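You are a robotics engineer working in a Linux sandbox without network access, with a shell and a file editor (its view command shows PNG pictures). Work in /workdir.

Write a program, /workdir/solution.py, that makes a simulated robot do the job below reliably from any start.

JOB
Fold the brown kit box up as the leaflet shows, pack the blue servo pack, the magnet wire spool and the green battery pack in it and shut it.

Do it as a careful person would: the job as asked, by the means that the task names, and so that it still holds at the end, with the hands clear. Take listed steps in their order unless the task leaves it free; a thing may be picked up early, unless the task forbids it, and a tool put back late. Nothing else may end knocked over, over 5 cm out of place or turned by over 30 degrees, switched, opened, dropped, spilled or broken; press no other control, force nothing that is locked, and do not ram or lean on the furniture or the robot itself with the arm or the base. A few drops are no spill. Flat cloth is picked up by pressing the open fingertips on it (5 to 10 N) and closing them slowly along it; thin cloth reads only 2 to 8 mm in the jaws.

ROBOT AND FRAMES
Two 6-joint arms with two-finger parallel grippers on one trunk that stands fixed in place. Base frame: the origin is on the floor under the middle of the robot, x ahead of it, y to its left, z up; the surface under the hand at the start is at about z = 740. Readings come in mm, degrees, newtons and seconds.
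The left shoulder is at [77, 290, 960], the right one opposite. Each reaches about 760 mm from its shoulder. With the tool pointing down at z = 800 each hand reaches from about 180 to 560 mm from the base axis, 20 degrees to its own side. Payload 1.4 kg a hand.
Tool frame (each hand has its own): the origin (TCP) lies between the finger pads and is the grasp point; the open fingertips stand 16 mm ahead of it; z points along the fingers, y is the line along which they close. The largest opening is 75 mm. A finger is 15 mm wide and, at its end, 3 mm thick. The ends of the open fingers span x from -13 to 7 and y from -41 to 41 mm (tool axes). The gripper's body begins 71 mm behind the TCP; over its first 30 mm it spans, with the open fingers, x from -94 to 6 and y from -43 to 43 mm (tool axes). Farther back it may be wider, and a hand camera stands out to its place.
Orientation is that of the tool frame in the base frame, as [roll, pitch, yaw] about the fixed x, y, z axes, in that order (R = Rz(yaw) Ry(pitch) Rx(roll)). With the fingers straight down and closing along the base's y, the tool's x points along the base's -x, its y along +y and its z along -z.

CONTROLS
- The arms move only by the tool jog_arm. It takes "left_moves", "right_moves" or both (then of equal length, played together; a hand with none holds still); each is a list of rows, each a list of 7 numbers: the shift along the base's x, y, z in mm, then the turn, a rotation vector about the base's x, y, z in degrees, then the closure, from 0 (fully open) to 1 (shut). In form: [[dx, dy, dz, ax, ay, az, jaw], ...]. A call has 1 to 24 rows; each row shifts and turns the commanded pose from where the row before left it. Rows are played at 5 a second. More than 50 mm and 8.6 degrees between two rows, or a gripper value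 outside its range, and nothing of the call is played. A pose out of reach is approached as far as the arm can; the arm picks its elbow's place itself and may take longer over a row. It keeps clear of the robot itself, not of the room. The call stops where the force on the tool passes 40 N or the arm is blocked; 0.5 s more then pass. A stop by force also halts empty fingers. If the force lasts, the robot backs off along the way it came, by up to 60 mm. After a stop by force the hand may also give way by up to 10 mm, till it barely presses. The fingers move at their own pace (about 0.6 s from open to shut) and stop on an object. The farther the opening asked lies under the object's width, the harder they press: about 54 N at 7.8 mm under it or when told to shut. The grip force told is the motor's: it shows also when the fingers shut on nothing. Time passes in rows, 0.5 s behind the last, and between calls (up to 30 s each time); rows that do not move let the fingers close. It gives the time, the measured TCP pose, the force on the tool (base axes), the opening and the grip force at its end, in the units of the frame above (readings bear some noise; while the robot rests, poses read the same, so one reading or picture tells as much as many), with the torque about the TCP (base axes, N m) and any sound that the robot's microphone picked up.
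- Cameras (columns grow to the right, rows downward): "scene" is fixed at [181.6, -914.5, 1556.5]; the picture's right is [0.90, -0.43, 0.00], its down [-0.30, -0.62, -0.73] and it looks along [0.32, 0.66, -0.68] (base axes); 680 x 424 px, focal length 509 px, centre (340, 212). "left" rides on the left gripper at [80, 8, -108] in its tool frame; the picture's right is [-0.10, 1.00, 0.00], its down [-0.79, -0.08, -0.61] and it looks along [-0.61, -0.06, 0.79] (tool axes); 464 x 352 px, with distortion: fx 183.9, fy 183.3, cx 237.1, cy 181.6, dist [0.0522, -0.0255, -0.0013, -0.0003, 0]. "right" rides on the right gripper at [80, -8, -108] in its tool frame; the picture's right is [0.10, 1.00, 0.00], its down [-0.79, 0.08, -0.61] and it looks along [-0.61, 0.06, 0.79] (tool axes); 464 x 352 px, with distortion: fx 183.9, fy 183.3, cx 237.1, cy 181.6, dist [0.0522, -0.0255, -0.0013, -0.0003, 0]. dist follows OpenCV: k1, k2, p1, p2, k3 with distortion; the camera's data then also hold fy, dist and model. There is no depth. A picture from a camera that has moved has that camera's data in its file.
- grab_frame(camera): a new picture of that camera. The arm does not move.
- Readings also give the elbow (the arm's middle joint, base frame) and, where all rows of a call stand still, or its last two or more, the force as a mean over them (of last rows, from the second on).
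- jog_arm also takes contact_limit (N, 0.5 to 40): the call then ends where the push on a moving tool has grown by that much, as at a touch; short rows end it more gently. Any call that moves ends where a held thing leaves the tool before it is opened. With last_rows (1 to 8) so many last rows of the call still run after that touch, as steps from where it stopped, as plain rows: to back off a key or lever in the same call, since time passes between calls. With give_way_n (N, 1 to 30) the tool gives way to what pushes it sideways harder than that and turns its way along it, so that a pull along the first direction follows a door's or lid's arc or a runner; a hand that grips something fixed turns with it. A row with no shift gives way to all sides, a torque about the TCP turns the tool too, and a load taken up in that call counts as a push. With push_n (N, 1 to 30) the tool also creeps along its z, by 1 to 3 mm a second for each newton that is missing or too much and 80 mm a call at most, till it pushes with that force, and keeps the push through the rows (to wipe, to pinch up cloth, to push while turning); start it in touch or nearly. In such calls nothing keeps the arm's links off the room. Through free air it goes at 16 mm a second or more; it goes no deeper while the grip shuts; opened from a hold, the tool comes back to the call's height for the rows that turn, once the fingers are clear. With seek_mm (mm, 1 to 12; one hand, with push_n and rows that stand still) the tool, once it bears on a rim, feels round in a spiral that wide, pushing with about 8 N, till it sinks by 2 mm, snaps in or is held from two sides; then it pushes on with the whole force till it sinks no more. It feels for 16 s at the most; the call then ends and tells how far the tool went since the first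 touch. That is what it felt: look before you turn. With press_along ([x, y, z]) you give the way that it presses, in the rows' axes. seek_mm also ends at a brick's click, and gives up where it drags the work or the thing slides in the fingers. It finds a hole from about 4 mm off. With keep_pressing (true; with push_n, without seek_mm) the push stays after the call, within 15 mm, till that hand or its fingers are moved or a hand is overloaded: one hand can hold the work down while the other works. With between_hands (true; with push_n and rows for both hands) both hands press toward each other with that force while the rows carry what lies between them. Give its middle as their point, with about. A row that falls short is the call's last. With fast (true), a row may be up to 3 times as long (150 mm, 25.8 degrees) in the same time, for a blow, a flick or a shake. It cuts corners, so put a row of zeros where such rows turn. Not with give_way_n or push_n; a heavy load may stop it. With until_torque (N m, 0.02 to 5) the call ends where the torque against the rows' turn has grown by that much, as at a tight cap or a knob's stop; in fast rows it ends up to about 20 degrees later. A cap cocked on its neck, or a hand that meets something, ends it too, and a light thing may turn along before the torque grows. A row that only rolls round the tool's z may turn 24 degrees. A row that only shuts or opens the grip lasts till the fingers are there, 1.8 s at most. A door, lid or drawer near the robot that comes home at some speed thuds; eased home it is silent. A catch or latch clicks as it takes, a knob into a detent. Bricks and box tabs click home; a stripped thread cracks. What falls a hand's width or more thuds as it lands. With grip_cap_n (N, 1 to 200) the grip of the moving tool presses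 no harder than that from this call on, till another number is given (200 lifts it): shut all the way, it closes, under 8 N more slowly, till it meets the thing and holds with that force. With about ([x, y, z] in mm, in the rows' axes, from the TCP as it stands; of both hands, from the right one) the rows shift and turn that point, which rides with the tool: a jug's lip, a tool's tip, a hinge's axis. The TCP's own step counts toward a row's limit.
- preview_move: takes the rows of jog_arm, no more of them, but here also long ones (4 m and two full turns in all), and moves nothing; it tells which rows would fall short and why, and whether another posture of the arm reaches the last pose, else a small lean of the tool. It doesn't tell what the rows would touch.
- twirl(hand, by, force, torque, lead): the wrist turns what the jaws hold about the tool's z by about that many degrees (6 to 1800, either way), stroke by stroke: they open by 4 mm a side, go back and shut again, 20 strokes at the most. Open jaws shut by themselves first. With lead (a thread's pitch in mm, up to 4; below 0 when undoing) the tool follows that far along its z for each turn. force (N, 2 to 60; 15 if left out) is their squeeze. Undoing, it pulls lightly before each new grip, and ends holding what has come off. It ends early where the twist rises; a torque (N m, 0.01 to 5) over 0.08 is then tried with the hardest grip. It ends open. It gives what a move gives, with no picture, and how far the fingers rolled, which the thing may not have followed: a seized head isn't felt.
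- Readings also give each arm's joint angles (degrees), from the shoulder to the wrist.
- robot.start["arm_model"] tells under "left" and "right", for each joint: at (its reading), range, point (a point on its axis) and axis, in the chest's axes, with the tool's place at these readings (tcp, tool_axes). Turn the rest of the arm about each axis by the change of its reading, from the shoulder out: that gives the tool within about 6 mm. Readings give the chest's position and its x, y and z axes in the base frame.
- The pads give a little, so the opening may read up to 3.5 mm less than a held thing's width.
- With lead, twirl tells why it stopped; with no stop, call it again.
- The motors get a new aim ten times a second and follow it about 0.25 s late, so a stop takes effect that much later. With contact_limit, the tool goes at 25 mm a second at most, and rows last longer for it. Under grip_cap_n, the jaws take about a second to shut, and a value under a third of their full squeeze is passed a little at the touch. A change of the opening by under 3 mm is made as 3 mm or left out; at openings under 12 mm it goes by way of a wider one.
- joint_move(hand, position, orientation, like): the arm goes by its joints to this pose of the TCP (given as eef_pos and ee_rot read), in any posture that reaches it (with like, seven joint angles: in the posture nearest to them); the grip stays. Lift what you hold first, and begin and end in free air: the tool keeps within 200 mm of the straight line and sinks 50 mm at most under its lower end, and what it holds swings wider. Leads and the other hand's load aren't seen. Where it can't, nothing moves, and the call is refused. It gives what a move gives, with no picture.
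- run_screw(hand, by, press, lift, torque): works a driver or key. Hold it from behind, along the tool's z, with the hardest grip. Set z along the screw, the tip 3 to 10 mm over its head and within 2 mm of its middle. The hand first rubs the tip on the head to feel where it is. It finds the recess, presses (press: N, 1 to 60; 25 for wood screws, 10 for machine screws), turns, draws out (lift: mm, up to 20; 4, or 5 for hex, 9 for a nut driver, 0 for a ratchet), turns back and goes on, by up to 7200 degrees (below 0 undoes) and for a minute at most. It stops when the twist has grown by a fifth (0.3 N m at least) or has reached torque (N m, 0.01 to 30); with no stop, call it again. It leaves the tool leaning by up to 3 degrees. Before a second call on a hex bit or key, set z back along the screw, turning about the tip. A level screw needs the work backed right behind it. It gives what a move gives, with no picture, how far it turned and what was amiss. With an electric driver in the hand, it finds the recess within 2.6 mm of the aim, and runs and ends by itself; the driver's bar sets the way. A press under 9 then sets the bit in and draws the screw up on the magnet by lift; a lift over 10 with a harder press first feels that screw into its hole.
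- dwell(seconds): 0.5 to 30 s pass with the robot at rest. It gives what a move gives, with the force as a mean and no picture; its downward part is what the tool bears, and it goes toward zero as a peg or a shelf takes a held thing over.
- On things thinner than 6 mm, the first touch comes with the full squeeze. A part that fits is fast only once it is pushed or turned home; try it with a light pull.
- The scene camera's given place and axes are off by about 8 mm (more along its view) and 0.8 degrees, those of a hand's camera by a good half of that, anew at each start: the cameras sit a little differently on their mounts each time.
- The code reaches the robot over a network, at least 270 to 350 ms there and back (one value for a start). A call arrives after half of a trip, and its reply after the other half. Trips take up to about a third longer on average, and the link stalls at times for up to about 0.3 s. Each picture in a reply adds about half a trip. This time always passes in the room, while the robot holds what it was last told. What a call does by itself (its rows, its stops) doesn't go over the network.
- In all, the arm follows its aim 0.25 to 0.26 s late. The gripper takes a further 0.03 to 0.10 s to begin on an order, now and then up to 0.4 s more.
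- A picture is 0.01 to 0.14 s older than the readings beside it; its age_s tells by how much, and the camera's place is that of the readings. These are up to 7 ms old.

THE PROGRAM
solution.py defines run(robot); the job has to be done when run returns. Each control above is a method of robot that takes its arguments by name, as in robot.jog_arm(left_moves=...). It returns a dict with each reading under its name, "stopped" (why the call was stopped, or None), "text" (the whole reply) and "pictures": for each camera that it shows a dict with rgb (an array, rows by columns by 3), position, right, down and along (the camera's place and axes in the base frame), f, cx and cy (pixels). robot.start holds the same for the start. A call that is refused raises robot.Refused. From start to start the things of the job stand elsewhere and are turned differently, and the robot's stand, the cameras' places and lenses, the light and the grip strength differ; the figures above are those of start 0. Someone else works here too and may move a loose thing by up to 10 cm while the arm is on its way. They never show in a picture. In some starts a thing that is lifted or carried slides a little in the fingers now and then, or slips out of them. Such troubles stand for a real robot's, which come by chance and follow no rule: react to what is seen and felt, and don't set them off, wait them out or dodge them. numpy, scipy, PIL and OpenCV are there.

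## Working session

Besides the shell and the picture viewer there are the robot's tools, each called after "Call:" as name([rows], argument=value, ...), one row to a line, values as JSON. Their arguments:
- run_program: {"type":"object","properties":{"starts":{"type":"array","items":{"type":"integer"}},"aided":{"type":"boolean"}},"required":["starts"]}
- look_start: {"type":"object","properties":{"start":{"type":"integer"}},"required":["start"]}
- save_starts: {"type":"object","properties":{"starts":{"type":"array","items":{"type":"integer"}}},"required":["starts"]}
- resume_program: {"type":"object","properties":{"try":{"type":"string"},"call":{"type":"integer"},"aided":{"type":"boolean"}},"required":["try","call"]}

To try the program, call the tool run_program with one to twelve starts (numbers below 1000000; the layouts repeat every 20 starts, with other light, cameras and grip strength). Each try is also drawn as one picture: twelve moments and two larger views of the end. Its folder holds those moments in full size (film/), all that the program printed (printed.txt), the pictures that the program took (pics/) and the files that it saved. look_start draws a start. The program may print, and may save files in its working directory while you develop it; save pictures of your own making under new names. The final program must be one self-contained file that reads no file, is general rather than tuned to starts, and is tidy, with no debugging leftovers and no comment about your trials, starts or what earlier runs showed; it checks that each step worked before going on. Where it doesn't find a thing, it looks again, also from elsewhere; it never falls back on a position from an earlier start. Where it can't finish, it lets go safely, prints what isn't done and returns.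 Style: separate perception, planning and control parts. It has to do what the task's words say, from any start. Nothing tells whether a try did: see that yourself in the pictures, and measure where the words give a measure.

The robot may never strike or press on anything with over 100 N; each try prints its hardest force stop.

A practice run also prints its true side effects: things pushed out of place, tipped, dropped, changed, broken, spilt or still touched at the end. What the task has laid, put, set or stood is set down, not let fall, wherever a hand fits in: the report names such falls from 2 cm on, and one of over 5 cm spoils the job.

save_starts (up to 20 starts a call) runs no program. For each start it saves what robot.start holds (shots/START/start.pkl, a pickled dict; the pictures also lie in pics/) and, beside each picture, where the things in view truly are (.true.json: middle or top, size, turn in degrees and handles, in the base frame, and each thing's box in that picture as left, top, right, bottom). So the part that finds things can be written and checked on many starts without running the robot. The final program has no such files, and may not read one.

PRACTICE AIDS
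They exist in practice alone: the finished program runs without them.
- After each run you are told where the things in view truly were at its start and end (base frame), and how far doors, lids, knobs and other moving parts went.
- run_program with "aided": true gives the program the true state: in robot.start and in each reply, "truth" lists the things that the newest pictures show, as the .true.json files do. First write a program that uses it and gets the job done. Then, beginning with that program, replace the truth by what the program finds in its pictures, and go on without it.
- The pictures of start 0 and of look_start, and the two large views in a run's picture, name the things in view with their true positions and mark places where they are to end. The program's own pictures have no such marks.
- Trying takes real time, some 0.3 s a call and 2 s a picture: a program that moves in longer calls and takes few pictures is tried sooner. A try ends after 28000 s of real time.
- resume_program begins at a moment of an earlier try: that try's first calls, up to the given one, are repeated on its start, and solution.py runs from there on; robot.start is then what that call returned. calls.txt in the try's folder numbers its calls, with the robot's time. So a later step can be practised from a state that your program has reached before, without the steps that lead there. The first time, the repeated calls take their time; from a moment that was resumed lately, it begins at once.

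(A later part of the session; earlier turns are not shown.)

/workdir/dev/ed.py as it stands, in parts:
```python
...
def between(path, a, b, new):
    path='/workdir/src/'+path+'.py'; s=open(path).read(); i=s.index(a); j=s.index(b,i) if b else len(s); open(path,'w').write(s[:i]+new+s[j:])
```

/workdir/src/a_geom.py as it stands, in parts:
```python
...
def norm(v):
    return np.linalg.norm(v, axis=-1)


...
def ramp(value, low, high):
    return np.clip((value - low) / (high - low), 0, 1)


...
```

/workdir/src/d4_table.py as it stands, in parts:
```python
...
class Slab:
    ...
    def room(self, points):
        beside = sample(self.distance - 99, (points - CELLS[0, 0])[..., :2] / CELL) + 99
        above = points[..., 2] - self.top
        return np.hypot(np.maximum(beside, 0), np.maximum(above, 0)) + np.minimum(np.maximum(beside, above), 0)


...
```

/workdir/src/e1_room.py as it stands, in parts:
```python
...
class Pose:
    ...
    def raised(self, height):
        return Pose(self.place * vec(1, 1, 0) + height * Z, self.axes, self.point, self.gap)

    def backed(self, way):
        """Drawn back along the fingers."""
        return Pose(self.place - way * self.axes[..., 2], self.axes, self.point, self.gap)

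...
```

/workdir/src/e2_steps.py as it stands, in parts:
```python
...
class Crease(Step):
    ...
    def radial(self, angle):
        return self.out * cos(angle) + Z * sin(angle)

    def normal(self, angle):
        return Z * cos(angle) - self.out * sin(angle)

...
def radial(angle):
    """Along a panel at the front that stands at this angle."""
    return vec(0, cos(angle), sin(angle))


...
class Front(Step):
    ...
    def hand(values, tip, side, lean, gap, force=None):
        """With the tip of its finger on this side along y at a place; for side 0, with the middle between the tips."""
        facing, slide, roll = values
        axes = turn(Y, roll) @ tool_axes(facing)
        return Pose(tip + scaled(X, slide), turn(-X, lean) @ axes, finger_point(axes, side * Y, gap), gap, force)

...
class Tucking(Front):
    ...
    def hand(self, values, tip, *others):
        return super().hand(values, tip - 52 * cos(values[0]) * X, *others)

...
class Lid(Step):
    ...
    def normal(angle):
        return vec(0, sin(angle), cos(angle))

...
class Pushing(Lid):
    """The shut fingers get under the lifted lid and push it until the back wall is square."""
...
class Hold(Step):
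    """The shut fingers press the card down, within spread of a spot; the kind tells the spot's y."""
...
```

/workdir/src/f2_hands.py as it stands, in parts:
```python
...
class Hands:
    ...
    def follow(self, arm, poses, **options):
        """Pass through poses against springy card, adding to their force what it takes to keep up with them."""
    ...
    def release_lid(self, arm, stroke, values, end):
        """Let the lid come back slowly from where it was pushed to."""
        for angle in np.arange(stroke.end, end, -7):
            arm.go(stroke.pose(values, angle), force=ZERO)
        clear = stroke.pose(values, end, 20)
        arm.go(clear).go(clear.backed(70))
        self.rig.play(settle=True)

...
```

```bash
cd /workdir && cat src/f1_ctrl.py src/d5_watch.py
```

```text
# =====================================================================================================
# Control: soft arms that are steered by a place and a force
# =====================================================================================================

SHORTFALL_LIMIT = 15.0


class Stopped(Exception):
    """The robot ended a move early or could not follow it."""


class Arm:
    """Collects the rows of one arm.  Places, axes and forces are given in self.frame, the box frame as this
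    arm's own camera last saw it.  The aim is set off from the goal by what friction and the force take."""

    def __init__(self, rig, chain):
        self.rig, self.chain, self.hand, self.nominal = rig, chain, chain.hand, Chain(chain.hand)
        self.frame, self.point, self.gap = BASE, FINGERTIP, FULL_GAP
        self.load = NOTHING
        self.lag_up, self.lag_down = JOINT_FRICTION.copy(), -JOINT_FRICTION
        self.take_up()
        self.unsure = True

    def take_up(self, command=None):
        """Start anew from the measured pose.  The command is the robot's commanded pose, in its own reckoning."""
        self.q = self.read_joints()
        self.position, self.axes = self.chain.tcp(self.q)
        self.command = command or read_pose(self.rig.reading, self.hand)
        self.lag = self.nominal.joints(*self.command) - self.q
        self.force, self.torque, self.rows, self.unsure = ZERO, ZERO, [], False
        self.aim = (*self.command, self.closure)

    def read_joints(self):
        return self.nominal.joints(*read_pose(self.rig.reading, self.hand))

    def measured(self):
        return self.chain.tcp(self.read_joints())

    @property
    def balls(self):
        return self.chain.balls(self.q)

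    @property
    def outlines(self):
        """Its balls as the arm is meant to stand, as it stands and as it is aimed."""
        return self.chain.balls(np.stack([self.q, self.read_joints(), self.nominal.joints(*self.command)])[:, None])

    @property
    def tip(self):
        position, axes = self.measured()
        return self.frame.from_base(position + axes @ self.point)

    @property
    def attitude(self):
        return self.frame.axes.T @ self.measured()[1]

    @property
    def goal(self):
        return self.frame.from_base(self.position + self.axes @ self.point)

    @property
    def width(self):
        return self.rig.reading[self.hand + "_gripper_width"]

    @property
    def closure(self):
        return 1.0 if len(self.load) else np.clip(1 - self.gap / FULL_GAP, 0, 1)

    @property
    def felt(self):
        return self.frame.axes.T @ vec(*self.rig.reading[self.hand + "_contact_force"])

    def move(self, place=None, axes=None, force=None, gap=None, point=None, torque=None, rows=None, step=25.0):
        """Take the working point straight to a place while all else (the torque is in N mm) changes evenly."""
        start = (self.position + self.axes @ self.point, self.force, self.torque, self.point, self.gap)
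        end = (None if place is None else self.frame.to_base(place), None if force is None else self.frame.axes @ force,
               None if torque is None else self.frame.axes @ torque, point, gap)
        change = [0 * a if b is None else b - a for a, b in zip(start, end)]
        axes0, spin = self.axes, ZERO if axes is None else turn_of(self.frame.axes @ axes @ self.axes.T)
        rows = rows or int(np.ceil(max(norm(change[0]) / step, norm(spin) / 6, norm(change[1]) / 8, 1)))
        for share in np.arange(1, rows + 1) / rows:
            place, self.force, self.torque, self.point, self.gap = (a + share * b for a, b in zip(start, change))
            self.axes = turn(spin, share) @ axes0
            self.position = place - self.axes @ self.point
            self.add_row(self.chain.joints(self.position, self.axes))
        return self

    def go(self, pose, **options):
        return self.move(pose.place, pose.axes, **{"force": pose.push, "gap": pose.gap, "point": pose.point, **options})

    def jaws(self, gap):
        """From the next row on, ask for this opening."""
        self.gap = float(np.clip(gap, 0, FULL_GAP))
        return self

    def shift(self, way, **options):
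        return self.move(self.goal + way, **options)

    def glide(self, route):
        """Pass through postures at an even pace."""
        route = np.vstack([self.q, route])
        steps = np.maximum(norm(np.diff(self.chain.tcp(route)[0], axis=0)) / 32, np.abs(np.diff(route, axis=0)).max(-1) / 7.5)
        way = np.r_[0, np.cumsum(steps + 1e-6)]
        for along in np.linspace(0, way[-1], int(way[-1]) + 2)[1:]:
            self.add_row(vec(*[np.interp(along, way, joint) for joint in route.T]))
        self.position, self.axes = self.chain.tcp(self.q)
        return self

    def wait(self, rows):
        return self.move(rows=rows)

    def add_row(self, q):
        self.lag = np.clip(self.lag + 6 * (q - self.q), self.lag_down, self.lag_up)
        self.q = q
        push = self.chain.deflection(q, self.position + self.axes @ self.point, self.force, self.torque)
        lead = norm(self.chain.tcp(q + self.lag + push)[0] - self.chain.tcp(q)[0])
        self.aim = (*self.nominal.tcp(q + self.lag + push * min(1, MOST_LEAD / (lead + 1))), self.closure)
        self.rows.append(self.aim)

    def learn_friction(self):
        """After a free move, fit the allowance for friction and sag to where the joints came to rest.  A greater miss
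        than they can cause means that the robot's command isn't what it is taken to be."""
        self.unsure = norm(self.tip - self.goal) > SHORTFALL_LIMIT
        if self.unsure:
            return
        lag = self.q + self.lag - self.read_joints()
        up, down = self.lag >= self.lag_up - 1e-6, self.lag <= self.lag_down + 1e-6
        miss = np.clip(np.where(up, lag - self.lag_up, np.where(down, lag - self.lag_down, 0)), -1, 1)
        self.lag_down = self.lag_down + np.where(down, 0.7, 0.25) * miss
        self.lag_up = np.maximum(self.lag_up + np.where(up, 0.7, 0.25) * miss, self.lag_down + 0.2)


class Rig:
    """The two arms and their link to the robot."""

    def __init__(self, robot, chains):
        self.robot, self.reading, self.clicks = robot, robot.start, 0
        self.arms = {hand: Arm(self, chain) for hand, chain in chains.items()}

    def __getitem__(self, hand):
        return self.arms[hand]

    def call(self, control, **arguments):
        try:
            self.reading = control(**arguments)
        except self.robot.Refused as refusal:
            for arm in self.arms.values():
                arm.unsure = True
            raise Stopped(str(refusal)) from refusal
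        self.clicks += str(self.reading.get("heard")).count("click")

    def play(self, settle=False, **options):
        """Send the collected rows; with settle, the arms end at rest in free air."""
        arms = [arm for arm in self.arms.values() if arm.rows]
        count = max([len(arm.rows) + 2 * settle for arm in arms], default=0)
        aims = [{arm.hand: arm.rows[min(k, len(arm.rows) - 1)] for arm in arms} for k in range(count)]
        for arm in arms:
            arm.rows = []
        while aims:
            moves, reached = self.cut_rows(aims)
            self.call(self.robot.jog_arm, **{hand + "_moves": rows for hand, rows in moves.items()}, **options)
            aims = self.after_stop(aims, reached) if self.reading["stopped"] else aims[reached[-1] + 1:]
            for arm in arms:
                self.check_reach(arm)
        for arm in arms:
            if settle and not arm.force.any() and not arm.unsure:
                arm.learn_friction()

    def after_stop(self, aims, reached):
        """A stop sets the commands of both arms back to where they stand.  Card that slips along the fingers makes
        the robot stop as if it had lost a thing; for that case, this gives the aims that are still to be sent."""
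        stop = self.reading["stopped"]
        if "left the tool" not in stop or any(len(arm.load) for arm in self.arms.values()):
            for arm in self.arms.values():
                arm.take_up()
            raise Stopped(stop)
        for arm in self.arms.values():
            arm.command = read_pose(self.reading, arm.hand)
        row = re.search(r"row (\d+)", stop)
        standing = {hand: arm.aim for hand, arm in self.arms.items()}
        return [{**standing, **aim} for aim in aims[reached[int(row.group(1)) - 1 if row else -1]:]]

    def cut_rows(self, aims):
        """The rows of one call, and for each row the number of the aim that it leads to."""
        moves, reached = {hand: [] for hand in aims[0]}, []
        for k, aim in enumerate(aims):
            steps = {hand: (position - self[hand].command[0], turn_of(axes @ self[hand].command[1].T), closure)
                     for hand, (position, axes, closure) in aim.items()}
            parts = int(np.ceil(max(1, *[max(norm(way) / 49, norm(spin) / 8.5) for way, spin, _ in steps.values()])))
            if len(reached) + parts > 24:
                break
            reached += [k] * parts
            for hand, (way, spin, closure) in steps.items():
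                moves[hand] += [[float(v) for v in (*way / parts, *spin / parts, closure)]] * parts
                self[hand].command = aim[hand][:2]
        return moves, reached

    def check_reach(self, arm):
        notes = [str(note) for key, note in self.reading.items() if key.startswith(arm.hand + " hand out of reach")]
        if notes:
            arm.unsure = True
            if max(map(float, re.findall(r"short by ([\d.]+) mm", notes[0])), default=0) > SHORTFALL_LIMIT:
                raise Stopped("the %s hand fell short: %s" % (arm.hand, notes[0]))

    def pin_command(self, arm):
        """Make the robot's commanded pose known again; the arm has to be in free air."""
        position, axes = read_pose(self.reading, arm.hand)
        position = position + 5 * Z
        orientation = Rotation.from_matrix(axes).as_euler("xyz", degrees=True)
        self.call(self.robot.joint_move, hand=arm.hand, position=position.tolist(), orientation=orientation.tolist())
        arm.take_up((position, axes))

    def travel(self, arm, pose, slabs):
        """Carry a hand through free air to a pose in its frame, over the slabs and around the other arm."""
        if arm.unsure:
            self.pin_command(arm)
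        goal, reach = arm.chain.solve(*pose.tool(arm.frame))
        site = Site({arm.hand: arm.chain}, arm.frame, slabs)
        outline = np.vstack([finger_outline(pose.gap), arm.load])
        route = plan_route(site, arm.hand, arm.q, goal, self[other_hand(arm.hand)].balls, outline)
        if reach < LEAST_ROOM - 10 or route is None:
            raise Stopped("the %s hand finds no way to its place" % arm.hand)
        arm.point, arm.gap = pose.point, pose.gap
        arm.glide(route)
        self.play(settle=True)
        if arm.unsure:
            self.pin_command(arm)
            arm.glide(goal)
            self.play(settle=True)


# =====================================================================================================
# Perception: what is known of the work place
# =====================================================================================================

class Watch:
    """Keeps the box's frame and folds, the clutter and the parts' places (of packed ones: in the box frame) up to
    date from pictures."""

    def __init__(self, robot):
        self.robot = robot
        self.cameras = {hand: HandCamera(hand, robot.start) for hand in HANDS}
        self.chains = {hand: camera.chain for hand, camera in self.cameras.items()}
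        self.palettes, self.latest, self.places, self.packed = {}, {}, {}, {}
        self.frame, self.drift, self.clutter = BASE, 0.0, []
        self.angles, self.doubts = np.zeros((2, len(PANELS)))
        self.other_cases = []

    def grab(self, camera):
        return Picture(self.robot.grab_frame(camera=camera)["pictures"][camera])

    def angle(self, panel):
        return self.angles[PANEL_NAMES.index(panel)]

    def sure_of(self, panels):
        return (self.doubts[panel_numbers(*panels)] < KNOWN).all()

    def expect(self, case, *other_cases):
        """The box is handled.  Each case tells how its folds may come out, as {panel: (angle, doubt)}; with no
        doubt, a fold is locked.  The next picture that can tell them apart decides."""
        self.angles, self.doubts = self.folds(case)
        self.other_cases, self.drift = other_cases, max(self.drift, 8)

    def folds(self, case):
        angles, doubts = self.angles.copy(), self.doubts.copy()
        for number, fold in zip(panel_numbers(*case), case.values()):
            angles[number], doubts[number] = fold
        return angles, doubts

    def disturb(self, panel, doubt):
        number = PANEL_NAMES.index(panel)
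        if self.doubts[number] or not self.angles[number]:
            self.doubts[number] = max(doubt, self.doubts[number])

    def loose_panels(self):
        return [name for name in PANEL_NAMES if not self.sure_of([name])]

    def place_of(self, part):
        return self.frame.carrying(self.packed[part]) if part in self.packed else self.places.get(part)

    def note_part(self, part, place):
        self.places.pop(part, None)
        self.packed.pop(part, None)
        if place and part.fits_at(self.frame.relative(place)):
            self.packed[part] = self.frame.relative(place)
        elif place:
            self.places[part] = place

    def slabs(self, box=True, without=None):
        parts = [Slab(patch(self.place_of(part).to_base(part.outline()[0]), 4), part.size[2] + CARD)
                 for part in PARTS if part is not without and (part in self.places or part in self.packed and box)]
        return self.clutter + parts + (box_slabs(self.frame, self.angles) if box else [])

    def guess_frame(self, pictures):
        """A first frame for the flat blank, from a picture of the scene camera."""
        picture = pictures[-1].tint(Palette.learn(pictures))
        eye = picture.eye.from_base(Frame(vec(380, 30, TABLE_Z), 0.0))
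        seen = BoxFit(picture, Sighting(eye, pose_play(eye, 60, 17, 6, 0.6), self.angles, self.doubts)).solve(6000)
        spin = picture.eye.axes @ seen.eye.axes.T
        ray = spin @ -seen.eye.place
        return Frame(picture.eye.place + ray * (TABLE_Z - picture.eye.place[2]) / ray[2], heading(spin @ X)), seen.good

    def survey(self, scene, pictures):
        """Measure the arms and map the table from each hand's pictures; tells whether that came out well."""
        frame, found = self.guess_frame(scene)
        views = {self.cameras[hand]: [] for hand in pictures}
        for camera, seen in views.items():
            self.palettes[camera.hand] = Palette.learn(pictures[camera.hand])
            for picture in pictures[camera.hand]:
                self.latest[camera.hand] = picture.tint(self.palettes[camera.hand])
                eye = picture.eye.from_base(frame)
                play = pose_play(eye, *((15, 1.5) if found else (60, 15)), 10, 4, eye.place + 60 * Z)
                seen.append((picture, BoxFit(picture, Sighting(eye, play, self.angles, self.doubts)).solve(2500 if found else 8000)))
            if sum(sighting.good for _, sighting in seen) < 3:
                return False
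        self.frame, misfit = calibrate(frame, views)
        eyes = [(picture, sighting.eye.to_base(self.frame)) for seen in views.values() for picture, sighting in seen if sighting.good]
        for part in PARTS:
            place, fit = max((find_part(picture, eye, part) for picture, eye in eyes), key=lambda find: find[1])
            if fit > PART_FOUND:
                self.places[part] = place
        self.clutter = [find_clutter(eyes, self.frame, self.places.values())]
        return misfit < 1.5

    def box_fit(self, picture, eye, drift, case):
        eye = eye.from_base(self.frame)
        return BoxFit(picture, Sighting(eye, pose_play(eye, drift, drift / 3, 3.5, 0.8), *self.folds(case)))

    def foresee(self, hand, position, axes):
        """What a picture from this pose of the hand would leave in doubt."""
        fit = self.box_fit(self.latest[hand], self.cameras[hand].mount.on(position, axes), max(self.drift, 8), {})
        return fit.sighting(fit.start, foreseen=True)

    def sight(self, picture, eye, case):
        """The box in a picture: near its last place or, if it shows much better so, farther off."""
        seen = self.box_fit(picture, eye, self.drift + 2, case).solve(600 + int(40 * self.drift))
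        if seen.match < 0.8:
            moved = self.box_fit(picture, eye, 55, case).solve(5000)
            if moved.match > 0.75 and moved.support > 1.3 * seen.support + 8:
                return moved
        return seen

    def see_box(self, hand):
        """Look for the box with a hand's camera.  Gives the box's frame as that arm has to take it for work
        under its fingers, or None if the picture doesn't tell."""
        camera = self.cameras[hand]
        picture = self.latest[hand] = self.grab(hand).tint(self.palettes[hand])
        seen, *rivals = sorted((self.sight(picture, camera.eye(picture), case) for case in ({}, *self.other_cases)),
                               key=lambda sighting: -sighting.evidence)
        if any(seen.evidence - rival.evidence < 4 and np.abs(seen.angles - rival.angles).max() > 25 for rival in rivals):
            return None
        (position, axes), (own_position, own_axes) = camera.tool(picture), seen.eye.carrier(camera.mount)
        spin = axes @ own_axes.T
        spot = (position + axes @ FINGERTIP) * vec(1, 1, 0) + TABLE_Z * Z
        own_spot = own_position + spin.T @ (spot - position)
        if not seen.good or seen.doubt_at(own_spot) > 4:
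            return None
        yaw = heading(spin @ X)
        self.frame = Frame((position - spin @ own_position) * vec(1, 1, 0) + TABLE_Z * Z, yaw)
        self.angles, self.other_cases = np.minimum(seen.angles, STEEPEST), []
        self.doubts = np.where(seen.doubts > 0, np.maximum(seen.doubts, 2), 0)
        self.drift = min(self.drift, seen.doubt_at(ZERO))
        return Frame(spot - turn(Z, yaw) @ own_spot, yaw)

    def see_parts(self, hand, parts):
        """Look for parts with a hand's camera; gives those that it shows well.  In the box, the walls hide so much of
        them that only a plain shift counts."""
        picture = self.latest[hand] = self.grab(hand).tint(self.palettes[hand])
        eye = self.cameras[hand].eye(picture)
        finds = {part: find_part(picture, eye, part) for part in parts}
        found = {part: place for part, (place, fit) in finds.items() if fit > PART_FOUND and norm(place.origin - eye.place) < 480}
        for part, place in found.items():
            if part not in self.packed or norm((place.origin - self.place_of(part).origin)[:2]) > 15:
                self.note_part(part, place)
        return found
```

```bash
cd /workdir && python dev/rp.py 073 12 422 427 bw,lid,flap; python dev/rp.py 073 12 468 487 bw,lid,flap; cat src/c_box.py
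```

```text
422 r n9 [-19 -302 111][-19 -302 111] z[7 50] w0/0 G38 F[-5 3 0] (327,53,21) flap=41 bw=18 lid=-0  
424 r n24 [-15 -107 161][-15 -107 161] z[7 38] w0/0 G39 F[5 -1 -0] (327,53,21) flap=41 lid=10 bw=72  
425 r n6 [-15 -46 160][-15 -46 160] z[6 36] w0/0 G38 F[-4 -2 0] (327,53,21) lid=16 flap=41 bw=90  
426 r n16 [-26 -268 161][-26 -268 161] z[7 39] w0/0 G38 F[-1 0 -1] (328,53,21) flap=41 bw=37 lid=2  
468 r n22 [-37 -269 160][-37 -269 160] z[12 42] w0/0 G38 F[5 -4 0] (329,53,21) flap=41 lid=1 bw=34  
470 r n24 [-30 -64 153][-30 -64 153] z[12 36] w0/0 G38 F[-0 -1 2] (329,53,21) lid=8 flap=41 bw=90  
471 r n10 [-20 -69 108][-20 -69 108] z[6 43] w0/0 G38 F[-0 -2 2] (311,102,12) lid=8 bw=90 flap=41  
472 r n11 [-15 -98 107][-24 -36 128] z[8 20] w66/67 G0 F[-4 -5 2] (302,137,11) lid=30 flap=41 bw=90  
473 r n2 [-14 -90 103][-24 -29 116] z[10 13] w64/64 G0 F[-3 -4 1] (302,137,11) lid=39 bw=90 flap=41  
474 r n2 [-15 -89 99][-24 -29 103] z[11 5] w60/60 G0 F[-4 -3 2] (302,137,11) lid=47 bw=90 flap=41  
475 r n2 [-15 -89 94][-24 -32 91] z[12 -1] w58/57 G0 F[-3 -4 2] (302,137,11) lid=53 bw=90 flap=41  
476 r n2 [-16 -87 86][-24 -34 78] z[12 -6] w54/54 G0 F[-4 -5 3] (302,137,11) lid=64 bw=90 flap=41  
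477 r n2 [-17 -88 82][-24 -35 71] z[13 -10] w54/53 G0 F[-4 -5 3] (302,137,11) lid=73 bw=90 flap=41  
478 r n2 [-17 -88 76][-24 -36 62] z[13 -13] w54/53 G0 F[-4 -5 2] (302,137,11) lid=87 bw=88 flap=40  
479 r n2 [-17 -88 78][-24 -37 61] z[14 -16] w54/53 G0 F[-2 -6 5] (302,137,11) lid=88 bw=87 flap=37  
480 r n2 [-17 -87 80][-24 -36 61] z[14 -18] w54/53 G0 F[-3 -3 6] (302,137,11) lid=89 bw=87 flap=33  
481 r n2 [-16 -86 79][-24 -36 61] z[14 -18] w54/53 G0 F[-1 -2 8] (302,137,11) lid=89 bw=87 flap=33  
482 r n2 [-16 -87 79][-24 -36 60] z[14 -18] w54/53 G0 F[-3 -4 8] (302,137,11) lid=89 bw=87 flap=30  
483 r n11 [-18 -89 52][-27 -30 58] z[9 7] w60/60 G0 F[1 -3 12] (297,144,10) bw=91 lid=86  
484 r n4 [-18 -89 51][-27 -30 58] z[9 7] w60/60 G0 F[0 -5 13] (297,144,10) bw=91 lid=86  
485 r n8 [-12 -79 135][-22 -21 144] z[10 10] w60/60 G0 F[0 -1 -3] (296,145,10) lid=57 flap=32 bw=72  
487 r n8 [-13 -89 173][-25 -16 184] z[10 10] w75/75 G0 F[2 0 -2] (296,145,10) flap=32 lid=58 bw=62  


# =====================================================================================================
# The box: panels on creases.  A fold angle is 0 on the flat blank and 90 on the finished box.
# =====================================================================================================

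CARD = 2.7
SLOT_Y, SLOT_ENDS = 68.0, (28.0, 64.0)


@dataclass(frozen=True)
class Panel:
    """hinge is a point of the crease to the parent, out leads from it into the panel; all on the flat blank."""
    parent: str
    hinge: tuple
    out: tuple
    outline: tuple


def strip(parent, start, end, half_width, half_end=None):
    """A panel across the blank."""
    half_end = half_end or half_width
    return Panel(parent, (0, start), (0, np.sign(end - start)), ((half_width, start), (half_end, end), (-half_end, end), (-half_width, start)))


def side_panels(name, side):
    def panel(parent, hinge, out, *outline):
        return Panel(parent, (side * hinge[0], hinge[1]), (side * out[0], out[1]), tuple((side * x, y) for x, y in outline))

    wall = name + " side"
    return {wall: panel("floor", (84, 0), (1, 0), (84, -71.2), (133.4, -71.2), (133.4, 71.2), (84, 71.2)),
            name + " front ear": panel(wall, (0, 71.2), (0, 1), (87, 71.2), (131, 71.2), (131, 112), (120, 129.8), (87, 129.8)),
            name + " back ear": panel(wall, (0, -71.2), (0, -1), (87, -71.2), (131, -71.2), (131, -108), (120, -126.4), (87, -126.4)),
            name + " wing": panel("lid", (79.5, 0), (1, 0), (79.5, -128), (93, -135), (107, -151), (121, -176), (121, -240), (79.5, -256))}


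PANELS = {"floor": strip(None, -74.5, 74.5, 84), "front wall": strip("floor", 74.5, 123.7, 84),
          "wall top": strip("front wall", 123.7, 130.3, 81), "inner wall": strip("wall top", 130.3, 176, 80.5, 79.5),
          "back wall": strip("floor", -74.5, -123.7, 84), "lid": strip("back wall", -123.7, -262.7, 79.5),
          "flap": strip("lid", -262.7, -302.7, 75, 63), **side_panels("far", 1), **side_panels("near", -1)}
PANEL_NAMES = list(PANELS)
PARENTS = [PANEL_NAMES.index(panel.parent or "floor") for panel in PANELS.values()]
HINGES = vec(*[(*panel.hinge, 0) for panel in PANELS.values()])
HINGE_AXES = np.cross([(*panel.out, 0) for panel in PANELS.values()], Z)


def panel_numbers(*names):
    return [PANEL_NAMES.index(name) for name in names]


def carried_by(number):
    """A panel and all that hang on it."""
    return [number] + [k for child, parent in enumerate(PARENTS) if parent == number != child for k in carried_by(child)]


def panel_sides(panel):
    """Start, end and outward normal of each side of a panel."""
    corners = vec(*[(*corner, 0) for corner in panel.outline])
    for a, b in zip(corners, np.roll(corners, -1, 0)):
        normal = np.cross(b - a, Z) / norm(b - a)
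        yield a, b, normal * np.sign(normal @ (a - corners.mean(0)))


PANEL_BOUNDS = vec(*[([(*normal[:2], -normal @ a) for a, _, normal in panel_sides(panel)] * 2)[:6] for panel in PANELS.values()])


class Rims:
    """Points along the sides of all panels, and on the slots in the floor and their ends.  crease is the panel
    whose fold a point lies on, or 0."""

    def __init__(self, step=7.0):
        sides = [(number, a + (b - a) * share, normal) for number, panel in enumerate(PANELS.values())
                 for a, b, normal in panel_sides(panel) if norm(b - a) > 10
                 for share in np.linspace(0, 1, 2 * round(norm(b - a) / step) + 1)[1::2]]
        slots = [(0, vec(side * x, SLOT_Y, 1), Y) for side in (-1, 1) for x in np.linspace(*SLOT_ENDS, 7)[1:-1]]
        ends = [(0, vec(side * x, SLOT_Y, 1), side * way * X) for side in (-1, 1) for x, way in zip(SLOT_ENDS, (1, -1))]
        self.panel, self.place, self.normal = map(np.array, zip(*sides, *slots, *ends))
        self.along = np.cross(Z, self.normal)
        self.slot, self.slot_end = (np.repeat([0, 1, 2], [len(sides), len(slots), len(ends)]) == k for k in (1, 2))
        beyond = np.c_[(self.place + self.normal)[:, :2], np.ones(len(self.place))]
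        inside = (np.einsum("pkj,nj->npk", PANEL_BOUNDS, beyond) < 0).all(-1)
        self.crease = np.where(inside.any(1), np.maximum(inside.argmax(1), self.panel), 0)


RIMS = Rims()


class Shape:
    """The box with its panels at given fold angles, in the box frame."""

    def __init__(self, angles):
        self.angles = angles
        self.axes, self.origins = turn(HINGE_AXES, angles), np.tile(CARD / 2 * Z, (len(PANELS), 1))
        for k, parent in list(enumerate(PARENTS))[1:]:
            self.axes[k] = self.axes[parent] @ self.axes[k]
            self.origins[k] = self.origins[parent] + (self.axes[parent] - self.axes[k]) @ HINGES[k]

    def place(self, panels, flat):
        return self.origins[panels] + apply(self.axes[panels], flat)

    def rim_points(self):
        return self.place(RIMS.panel, RIMS.place)

    def first_hit(self, eye, points, skip):
        """How far behind each point its line of sight first meets a panel other than skip."""
        local_eye = apply(np.swapaxes(self.axes, 1, 2), eye - self.origins)
        rays = (points - eye) @ self.axes
        share = -local_eye[:, 2:] / (rays[..., 2] + 1e-9)
        hits = local_eye[:, None, :2] + share[..., None] * rays[..., :2]
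        inside = (hits @ np.swapaxes(PANEL_BOUNDS[..., :2], 1, 2) + PANEL_BOUNDS[:, None, :, 2] < 0).all(-1) & (share > 0)
        inside[skip, np.arange(len(points))] = False
        return (np.where(inside, share, 99).min(0) - 1) * norm(points - eye)


@dataclass(frozen=True, eq=False)
class Part:
    """A thing to be packed: its length, width and height, the way that its hue leads off the table's (with the
    span from none to all of it), and its place and heading in the box."""
    name: str
    size: tuple
    hue: tuple
    berth: Frame
    round: bool = False
    bevel: float = 0.0

    def outline(self):
        """Points round its foot, and their outward normals."""
        if self.round:
            normals = apply(turn(Z, np.arange(0, 360, 15.0)), X)
            return normals * self.size[0] / 2, normals
        sides = [(way * (normal + share * along), way * normal) for normal, along in ((X, Y), (Y, X)) for way in (-1, 1)
                 for share in np.linspace(-0.85, 0.85, 6)]
        places, normals = map(np.array, zip(*sides))
        return places * self.size / 2, normals

    def fits_at(self, place):
        """Whether it lies in the box at this place, clear of where the wings and the flap come down."""
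        return (np.abs(place.to_base(self.outline()[0])[:, :2] + (0, 5)) < (79, 70)).all()

    def like(self, place, other):
        """The same place of the part, by the heading that is nearest to another's."""
        return Frame(place.origin, other.yaw + wrap(place.yaw - other.yaw, 180) * (not self.round))

    def span(self, facing):
        """Its width between jaws that are turned to it by this angle."""
        return self.size[0] if facing % 180 else self.size[1]


PARTS = [Part("blue servo pack", (66, 44, 24), ((-1, -0.3), 0.15, 0.55), Frame(vec(-30, -28, CARD), 0)),
         Part("magnet wire spool", (48, 48, 23), ((1, 0), 0.6, 1.0), Frame(vec(-22, 27, CARD), 90), True),
         Part("green battery pack", (60, 32, 22), ((-0.2, 1), 0.1, 0.4), Frame(vec(40, 0, CARD), 90), bevel=1.5)]
```

```bash
cd /workdir && cp -r src old/src_c17a && cat > /tmp/e7.py <<'EOF'
exec(open('/workdir/dev/ed.py').read())
between('e2_steps','class Pushing(Lid):','@dataclass(frozen=True)\nclass Hold(Step):','''class Pushing(Lid):
    """The shut fingers get under the lifted lid and push it until the back wall is square."""
    end = 106.0

    def pose(self, values, angle, clear=0.0):
        lean = np.interp(angle, (15, 45, 110), (-54, -40, -36))
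        slope = max(angle, 110 + lean)
        tip = self.corner(angle) - 22 * self.radial(slope) - (CARD + clear) * self.normal(slope)
        return self.hand(values, np.maximum(tip, (0, -np.inf, 10)), -1, lean, 0, 1.5 * self.normal(angle) * (clear == 0))

    def ready(self, values):
        return self.pose(values, self.start, 24)

    def path(self, values):
        return [self.pose(values, angle) for angle in np.linspace(self.start, self.end, int(abs(self.end - self.start) / 4) + 2)]

    def poses(self, *values):
        return [self.ready(values).backed(40).raised(self.corner(self.start)[2] + 50), self.ready(values), self.pose(values, self.end)]


class Shutting(Pushing):
    """The fore fingertip pushes the lid over by its flap, which also presses the box on the table.  Then the other
    one comes to bear on the lid, and the flap is bent between them and led in behind the front wall, with the back
    wall drawn back a little to make room."""
    end = 138.0

    def pose(self, values, angle, clear=0.0):
        bent = np.interp(angle, (self.start, max(self.start + 15, 100)), (self.flap, self.flap + 14))
        flap = np.interp(angle, (120, 150, 158, 162), (bent, max(bent, 78), 93, 95)) if angle > self.start else self.flap
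        corner = self.corner(angle) - 10 * ramp(angle, 146, 160) * Y
        fore = corner + 25 * self.radial(angle + flap) - CARD / 2 * self.normal(angle + flap)
        span = fore - (corner - 46 * self.radial(angle) - CARD / 2 * self.normal(angle))
        lean = max(np.degrees(np.arctan2(span[1], span[2])) - 90, -40)
        force = 1.8 * self.normal(angle) - np.interp(angle, (60, 90, 115, 145), (0, 3.5, 3.5, 0)) * self.radial(angle)
        return self.hand(values, fore - clear * self.normal(angle + flap), 1, lean, norm(span), force * (clear == 0))

    def pressing(self, values, angle, force):
        tip = self.corner(angle) - 40 * self.radial(angle) - CARD / 2 * self.normal(angle)
        return self.hand(values, tip, -1, -8, 60, -force * Z)

    def poses(self, *values):
        return [*super().poses(*values), self.pose(values, 100), self.pose(values, 168), self.pressing(values, 180, 10)]


''')
between('f2_hands','        arm.go(stroke.pose(values, stroke.end, gap=68), rows=6)','        arm.go(stroke.pressing(values, 173, 4), rows=5)','''        self.follow(arm, [stroke.pose(values, angle) for angle in (142, 146, 150, 154, 158, 161, 164, 167, 169)])
        _, ahead, height = arm.tip
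        if ahead > 70 or height > 68:
            arm.go(stroke.pose(values, 150), rows=4)
            self.release_lid(arm, stroke, values, 110)
            return False
''')
EOF
python /tmp/e7.py && cat dev/ed.py && sed -n '/def shut_lid/,/return True/p' src/f2_hands.py && cat src/e1_room.py
```

```text
def sub(path, old, new):
    path='/workdir/src/'+path+'.py'; s=open(path).read(); assert s.count(old)==1,(path,old,s.count(old)); open(path,'w').write(s.replace(old,new))
def between(path, a, b, new):
    path='/workdir/src/'+path+'.py'; s=open(path).read(); i=s.index(a); j=s.index(b,i) if b else len(s); open(path,'w').write(s[:i]+new+s[j:])
    def shut_lid(self, arm, stroke, values):
        """Tells whether the flap was led in and the lid pressed home."""
        rig = self.rig
        self.push_lid(arm, stroke, values)
        self.follow(arm, [stroke.pose(values, angle) for angle in (142, 146, 150, 154, 158, 161, 164, 167, 169)])
        _, ahead, height = arm.tip
        if ahead > 70 or height > 68:
            arm.go(stroke.pose(values, 150), rows=4)
            self.release_lid(arm, stroke, values, 110)
            return False
        arm.go(stroke.pressing(values, 173, 4), rows=5).go(stroke.pressing(values, 180, 5), rows=4).wait(2)
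        rig.play()
        arm.move(force=Y - 10 * Z).wait(3)
        rig.play()
        arm.move(force=ZERO).shift(12 * Z).shift(70 * Z)
        rig.play(settle=True)
        return True


# =====================================================================================================
# Planning: room for the arms
# =====================================================================================================

HOVER = 72.0           # height at which a fingertip clears the walls
AMPLE_ROOM, FAIR_ROOM, LEAST_ROOM = 24.0, 10.0, -12.0
MOST_LEAD = 110.0      # the robot takes an aim much farther from the tool than this for a blocked arm
REST = {"left": (vec(290, 345, 925), tool_axes(0)), "right": (vec(290, -345, 925), tool_axes(0))}
NOTHING = np.zeros((0, 3))


def other_hand(hand):
    return "left" if hand == "right" else "right"


@dataclass
class Site:
    """The arms, the frame in which poses are given, and what is in the way."""
    chains: dict
    frame: Frame
    slabs: list


@dataclass
class Pose:
    """A point of the hand at a place, where it pushes with a force.  load outlines a part between the jaws."""
    place: np.ndarray
    axes: np.ndarray
    point: np.ndarray
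    gap: float = 0.0
    force: np.ndarray = None
    load: np.ndarray = None

    @property
    def push(self):
        return ZERO if self.force is None else self.force

    def raised(self, height):
        return Pose(self.place * vec(1, 1, 0) + height * Z, self.axes, self.point, self.gap)

    def backed(self, way):
        """Drawn back along the fingers."""
        return Pose(self.place - way * self.axes[..., 2], self.axes, self.point, self.gap)

    def tool(self, frame):
        """The TCP's pose in the base frame."""
        return frame.to_base(self.place - apply(self.axes, self.point)), frame.axes @ self.axes

    def moved(self, old, new):
        """This pose of the old frame, given in the new one."""
        return Pose(new.from_base(old.to_base(self.place)), turn(Z, old.yaw - new.yaw) @ self.axes, self.point, self.gap)


@dataclass
class Stance:
    """A hand, the values chosen for its step, the room that is left, and the balls that its arm passes through."""
    hand: str
    values: tuple
    room: float
    balls: np.ndarray


class Step:
    """Something that a hand does.  poses(kind, *values) lists poses that it passes through; each value has a range
    (least, best, most, the room that it is worth to stay at the best)."""
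    hands, kinds, ranges = HANDS, (0, 180), ()

    def poses(self, kind, *values):
        raise NotImplementedError

    def cost(self, values):
        low, best, high, worth = vec(*self.ranges).T
        return (worth * ((values - best) / np.maximum(high - best, best - low)) ** 2).sum(-1)


def finger_point(axes, direction, gap):
    """The tip (tool frame) of the finger that stands on this side of the hand."""
    side = np.sign(np.sum(axes[..., 1] * direction, -1))
    return FINGERTIP + side[..., None] * Y * gap / 2


def finger_outline(gap):
    """Points on the wedge-shaped fingers, in the tool frame; the first two are their tips."""
    return vec(*[FINGERTIP + side * (gap / 2 + 2) * Y for side in (-1, 1)],
               *[(7 - share * 1.15 * h, side * (gap / 2 + back * (3 + 0.36 * h)), 16 - h)
                 for h in (14, 28, 42, 56, 70, 85) for share in (0, 0.5, 1) for side in (-1, 1) for back in (0, 1)])


def room_to_slabs(slabs, points, radii=0.0):
    return reduce(np.minimum, [(slab.room(points) - radii).min(-1) for slab in slabs], np.full(points.shape[:-2], 99.0))


def arm_clearance(slabs, position, axes, outline, balls):
    """How far an arm and the outline of its hand stay from the slabs and, but for the fingertips, from the table."""
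    points = np.concatenate([position[..., None, :] + outline @ np.swapaxes(axes, -1, -2), balls[..., BEHIND_FINGERS, :]], -2)
    radii = np.r_[np.zeros(len(outline)), BALLS[BEHIND_FINGERS, 4]]
    return np.minimum(room_to_slabs(slabs, points, radii), (points[..., 2] - radii - TABLE_Z)[..., 2:].min(-1))


def assess(site, hand, pose):
    """The room that a pose leaves, and the balls that outline the arm as it is aimed and as it stands."""
    chain, (position, axes) = site.chains[hand], pose.tool(site.frame)
    q, reach = chain.solve(position, axes)
    aim = q + chain.deflection(q, site.frame.to_base(pose.place), apply(site.frame.axes, pose.push))
    balls = chain.balls(np.stack([aim, q]))
    clearance = arm_clearance(site.slabs, position, axes, finger_outline(pose.gap), balls[1])
    if pose.load is not None:
        clearance = np.minimum(clearance, room_to_slabs(site.slabs, site.frame.to_base(pose.load)))
    lead = norm(chain.tcp(aim)[0] - position)
    rooms = [reach + 10, joint_room(aim), *room_to_shelf(balls), AMPLE_ROOM + (MOST_LEAD - 15 - lead) / 4, 12 + 2 * clearance]
    return np.min(rooms, 0), balls


def room_for(site, step, hand, kind, values, avoid=()):
    """The room that a step leaves for a stack of values; avoid lists the other arm's balls in its poses."""
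    rooms, balls = zip(*[assess(site, hand, pose) for pose in step.poses(kind, *values.T)])
    rooms += tuple(room_between(own, other[:, None]).min(0) for own in balls for other in avoid)
    return np.minimum(reduce(np.minimum, rooms), AMPLE_ROOM)


def choose(site, step, hands=None, avoid=()):
    """The stance that suits a step best."""
    low, _, high, _ = vec(*step.ranges).T
    options = [(*search(lambda values: room_for(site, step, hand, kind, values, avoid) - step.cost(values), low, high, 20 + 20 * len(low)),
                hand, kind) for hand in hands or step.hands for kind in step.kinds]
    found, _, hand, kind = max(options, key=lambda option: option[1])
    values = (kind, *map(np.asarray, found))
    return Stance(hand, values, room_for(site, step, hand, kind, found[None], avoid)[0],
                  np.array([assess(site, hand, pose)[1] for pose in step.poses(*values)]))


def rate_stations(site, steps, stations):
    """How well the worst of some steps could be done with the box at each station (x, y, yaw)."""
    site = Site(site.chains, station_frame(stations), site.slabs)
    merits = [np.full(len(stations), AMPLE_ROOM)]
    for step in steps:
        low, _, high, _ = vec(*step.ranges).T
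        shares = np.stack([np.arange(12) / 11, (np.arange(12) * 0.382 + 0.5) % 1], -1)
        values = low + (high - low) * shares[:, ::-1][:, -len(low):]
        merits.append(np.max([room_for(site, step, hand, kind, values) - step.cost(values)
                              for hand in step.hands for kind in step.kinds], (0, 2)))
    return np.min(merits, 0)


def station_frame(stations):
    return Frame((stations * vec(1, 1, 0) + TABLE_Z * Z)[..., None, :], stations[..., 2:])


def choose_station(site, outline, steps, later=()):
    """A frame to which the box can be slid, with more room for steps and if it may be for later ones; None if
    it is best left where it is."""
    here = np.r_[site.frame.origin[:2], site.frame.yaw][None]

    def free(stations, count):
        path = site.frame.toward(station_frame(stations), vec(0, 0.25, 0.5, 0.75, 1)[:, None, None])
        rooms = np.array([room_to_slabs([slab], path.to_base(outline)) for slab in site.slabs])
        return stations[((rooms.min(1) > np.minimum(rooms[:, 0], 2) - 3) & (rooms[:, -1] > 2)).all(0)][:count]

    def merit(stations):
        way = site.frame.apart(station_frame(stations))[:, 0]
        return rate_stations(site, steps, stations) + 0.3 * np.maximum(rate_stations(site, later, stations), -10) - way / 80

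    if rate_stations(site, steps, here)[0] >= FAIR_ROOM:
        return None
    random = np.random.default_rng(0)
    stations = np.vstack([here, free(random.uniform((280, -130, -25), (440, 160, 35), (4000, 3)), 70)])
    best = stations[np.argsort(-merit(stations))[:5]]
    stations = np.vstack([here, best, free(best[random.integers(len(best), size=300)] + random.normal(size=(300, 3)) * (10, 14, 4), 45)])
    merits = merit(stations)
    x, y, yaw = stations[merits.argmax()]
    return Frame(vec(x, y, TABLE_Z), yaw) if merits.max() > merits[0] + 3 else None


def plan_route(site, hand, start, goal, other, outline):
    """Postures that lead from start to goal, over the slabs and around the other arm's balls; None if there are
    none.  outline holds the points of the fingers and of what they carry."""
    chain, lifts = site.chains[hand], np.arange(0, 170, 12.0)
    rest = chain.joints(*REST[hand])
    routes = []
    for via in ([], [(start + goal + 2 * rest) / 4], [np.r_[(goal + rest)[:3] / 2, goal[3:]]], [rest]):
        corners = [start, *via, goal]
        position, axes = chain.tcp(np.vstack([np.linspace(a, b, 14, endpoint=False) for a, b in zip(corners, corners[1:])] + [goal]))
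        way = np.r_[0, np.cumsum(norm(np.diff(position, axis=0)))]
        q, reach = chain.solve(position + scaled(Z, lifts)[:, None], axes)
        balls = chain.balls(q)
        clearance = arm_clearance(site.slabs, position + scaled(Z, lifts)[:, None], axes, outline, balls)
        wanted = 4 + 14 * ramp(np.minimum(way, way[-1] - way), 10, 70)
        rooms = np.min([reach + 18, room_between(balls, other), room_to_shelf(balls) + 4, 12 + 2 * (clearance - wanted)], 0)
        needed = lifts[np.minimum(rooms, 12).argmax(0)]
        lift = (needed - 0.8 * np.maximum(np.abs(way - way[:, None]) - 15, 0)).max(1)
        room = rooms[np.searchsorted(lifts, lift - 1), np.arange(len(way))][2:-2].min()
        routes.append((min(room, 12) - way[-1] / 300, room, np.vstack([chain.joints(position + scaled(Z, lift), axes), goal])))
        if room >= 12:
            break
    _, room, route = max(routes, key=lambda option: option[0])
    return route if room > LEAST_ROOM else None


def viewpoints(site, hand, spot, other):
    """Poses from which a hand's camera can look at a spot."""
    poses = [Pose(spot * vec(1, 1, 0) + apply(turn(Z, yaw), vec(-back, 0, height)), tool_axes(yaw), FINGERTIP, FULL_GAP)
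             for yaw in range(-140, 141, 40) for back, height in ((0, 105), (80, 125), (60, 205))]
    rated = [(pose, *assess(site, hand, pose)) for pose in poses]
    return [pose for pose, room, balls in rated if min(room - 8, room_between(balls[1], other) + 4) > FAIR_ROOM]
```

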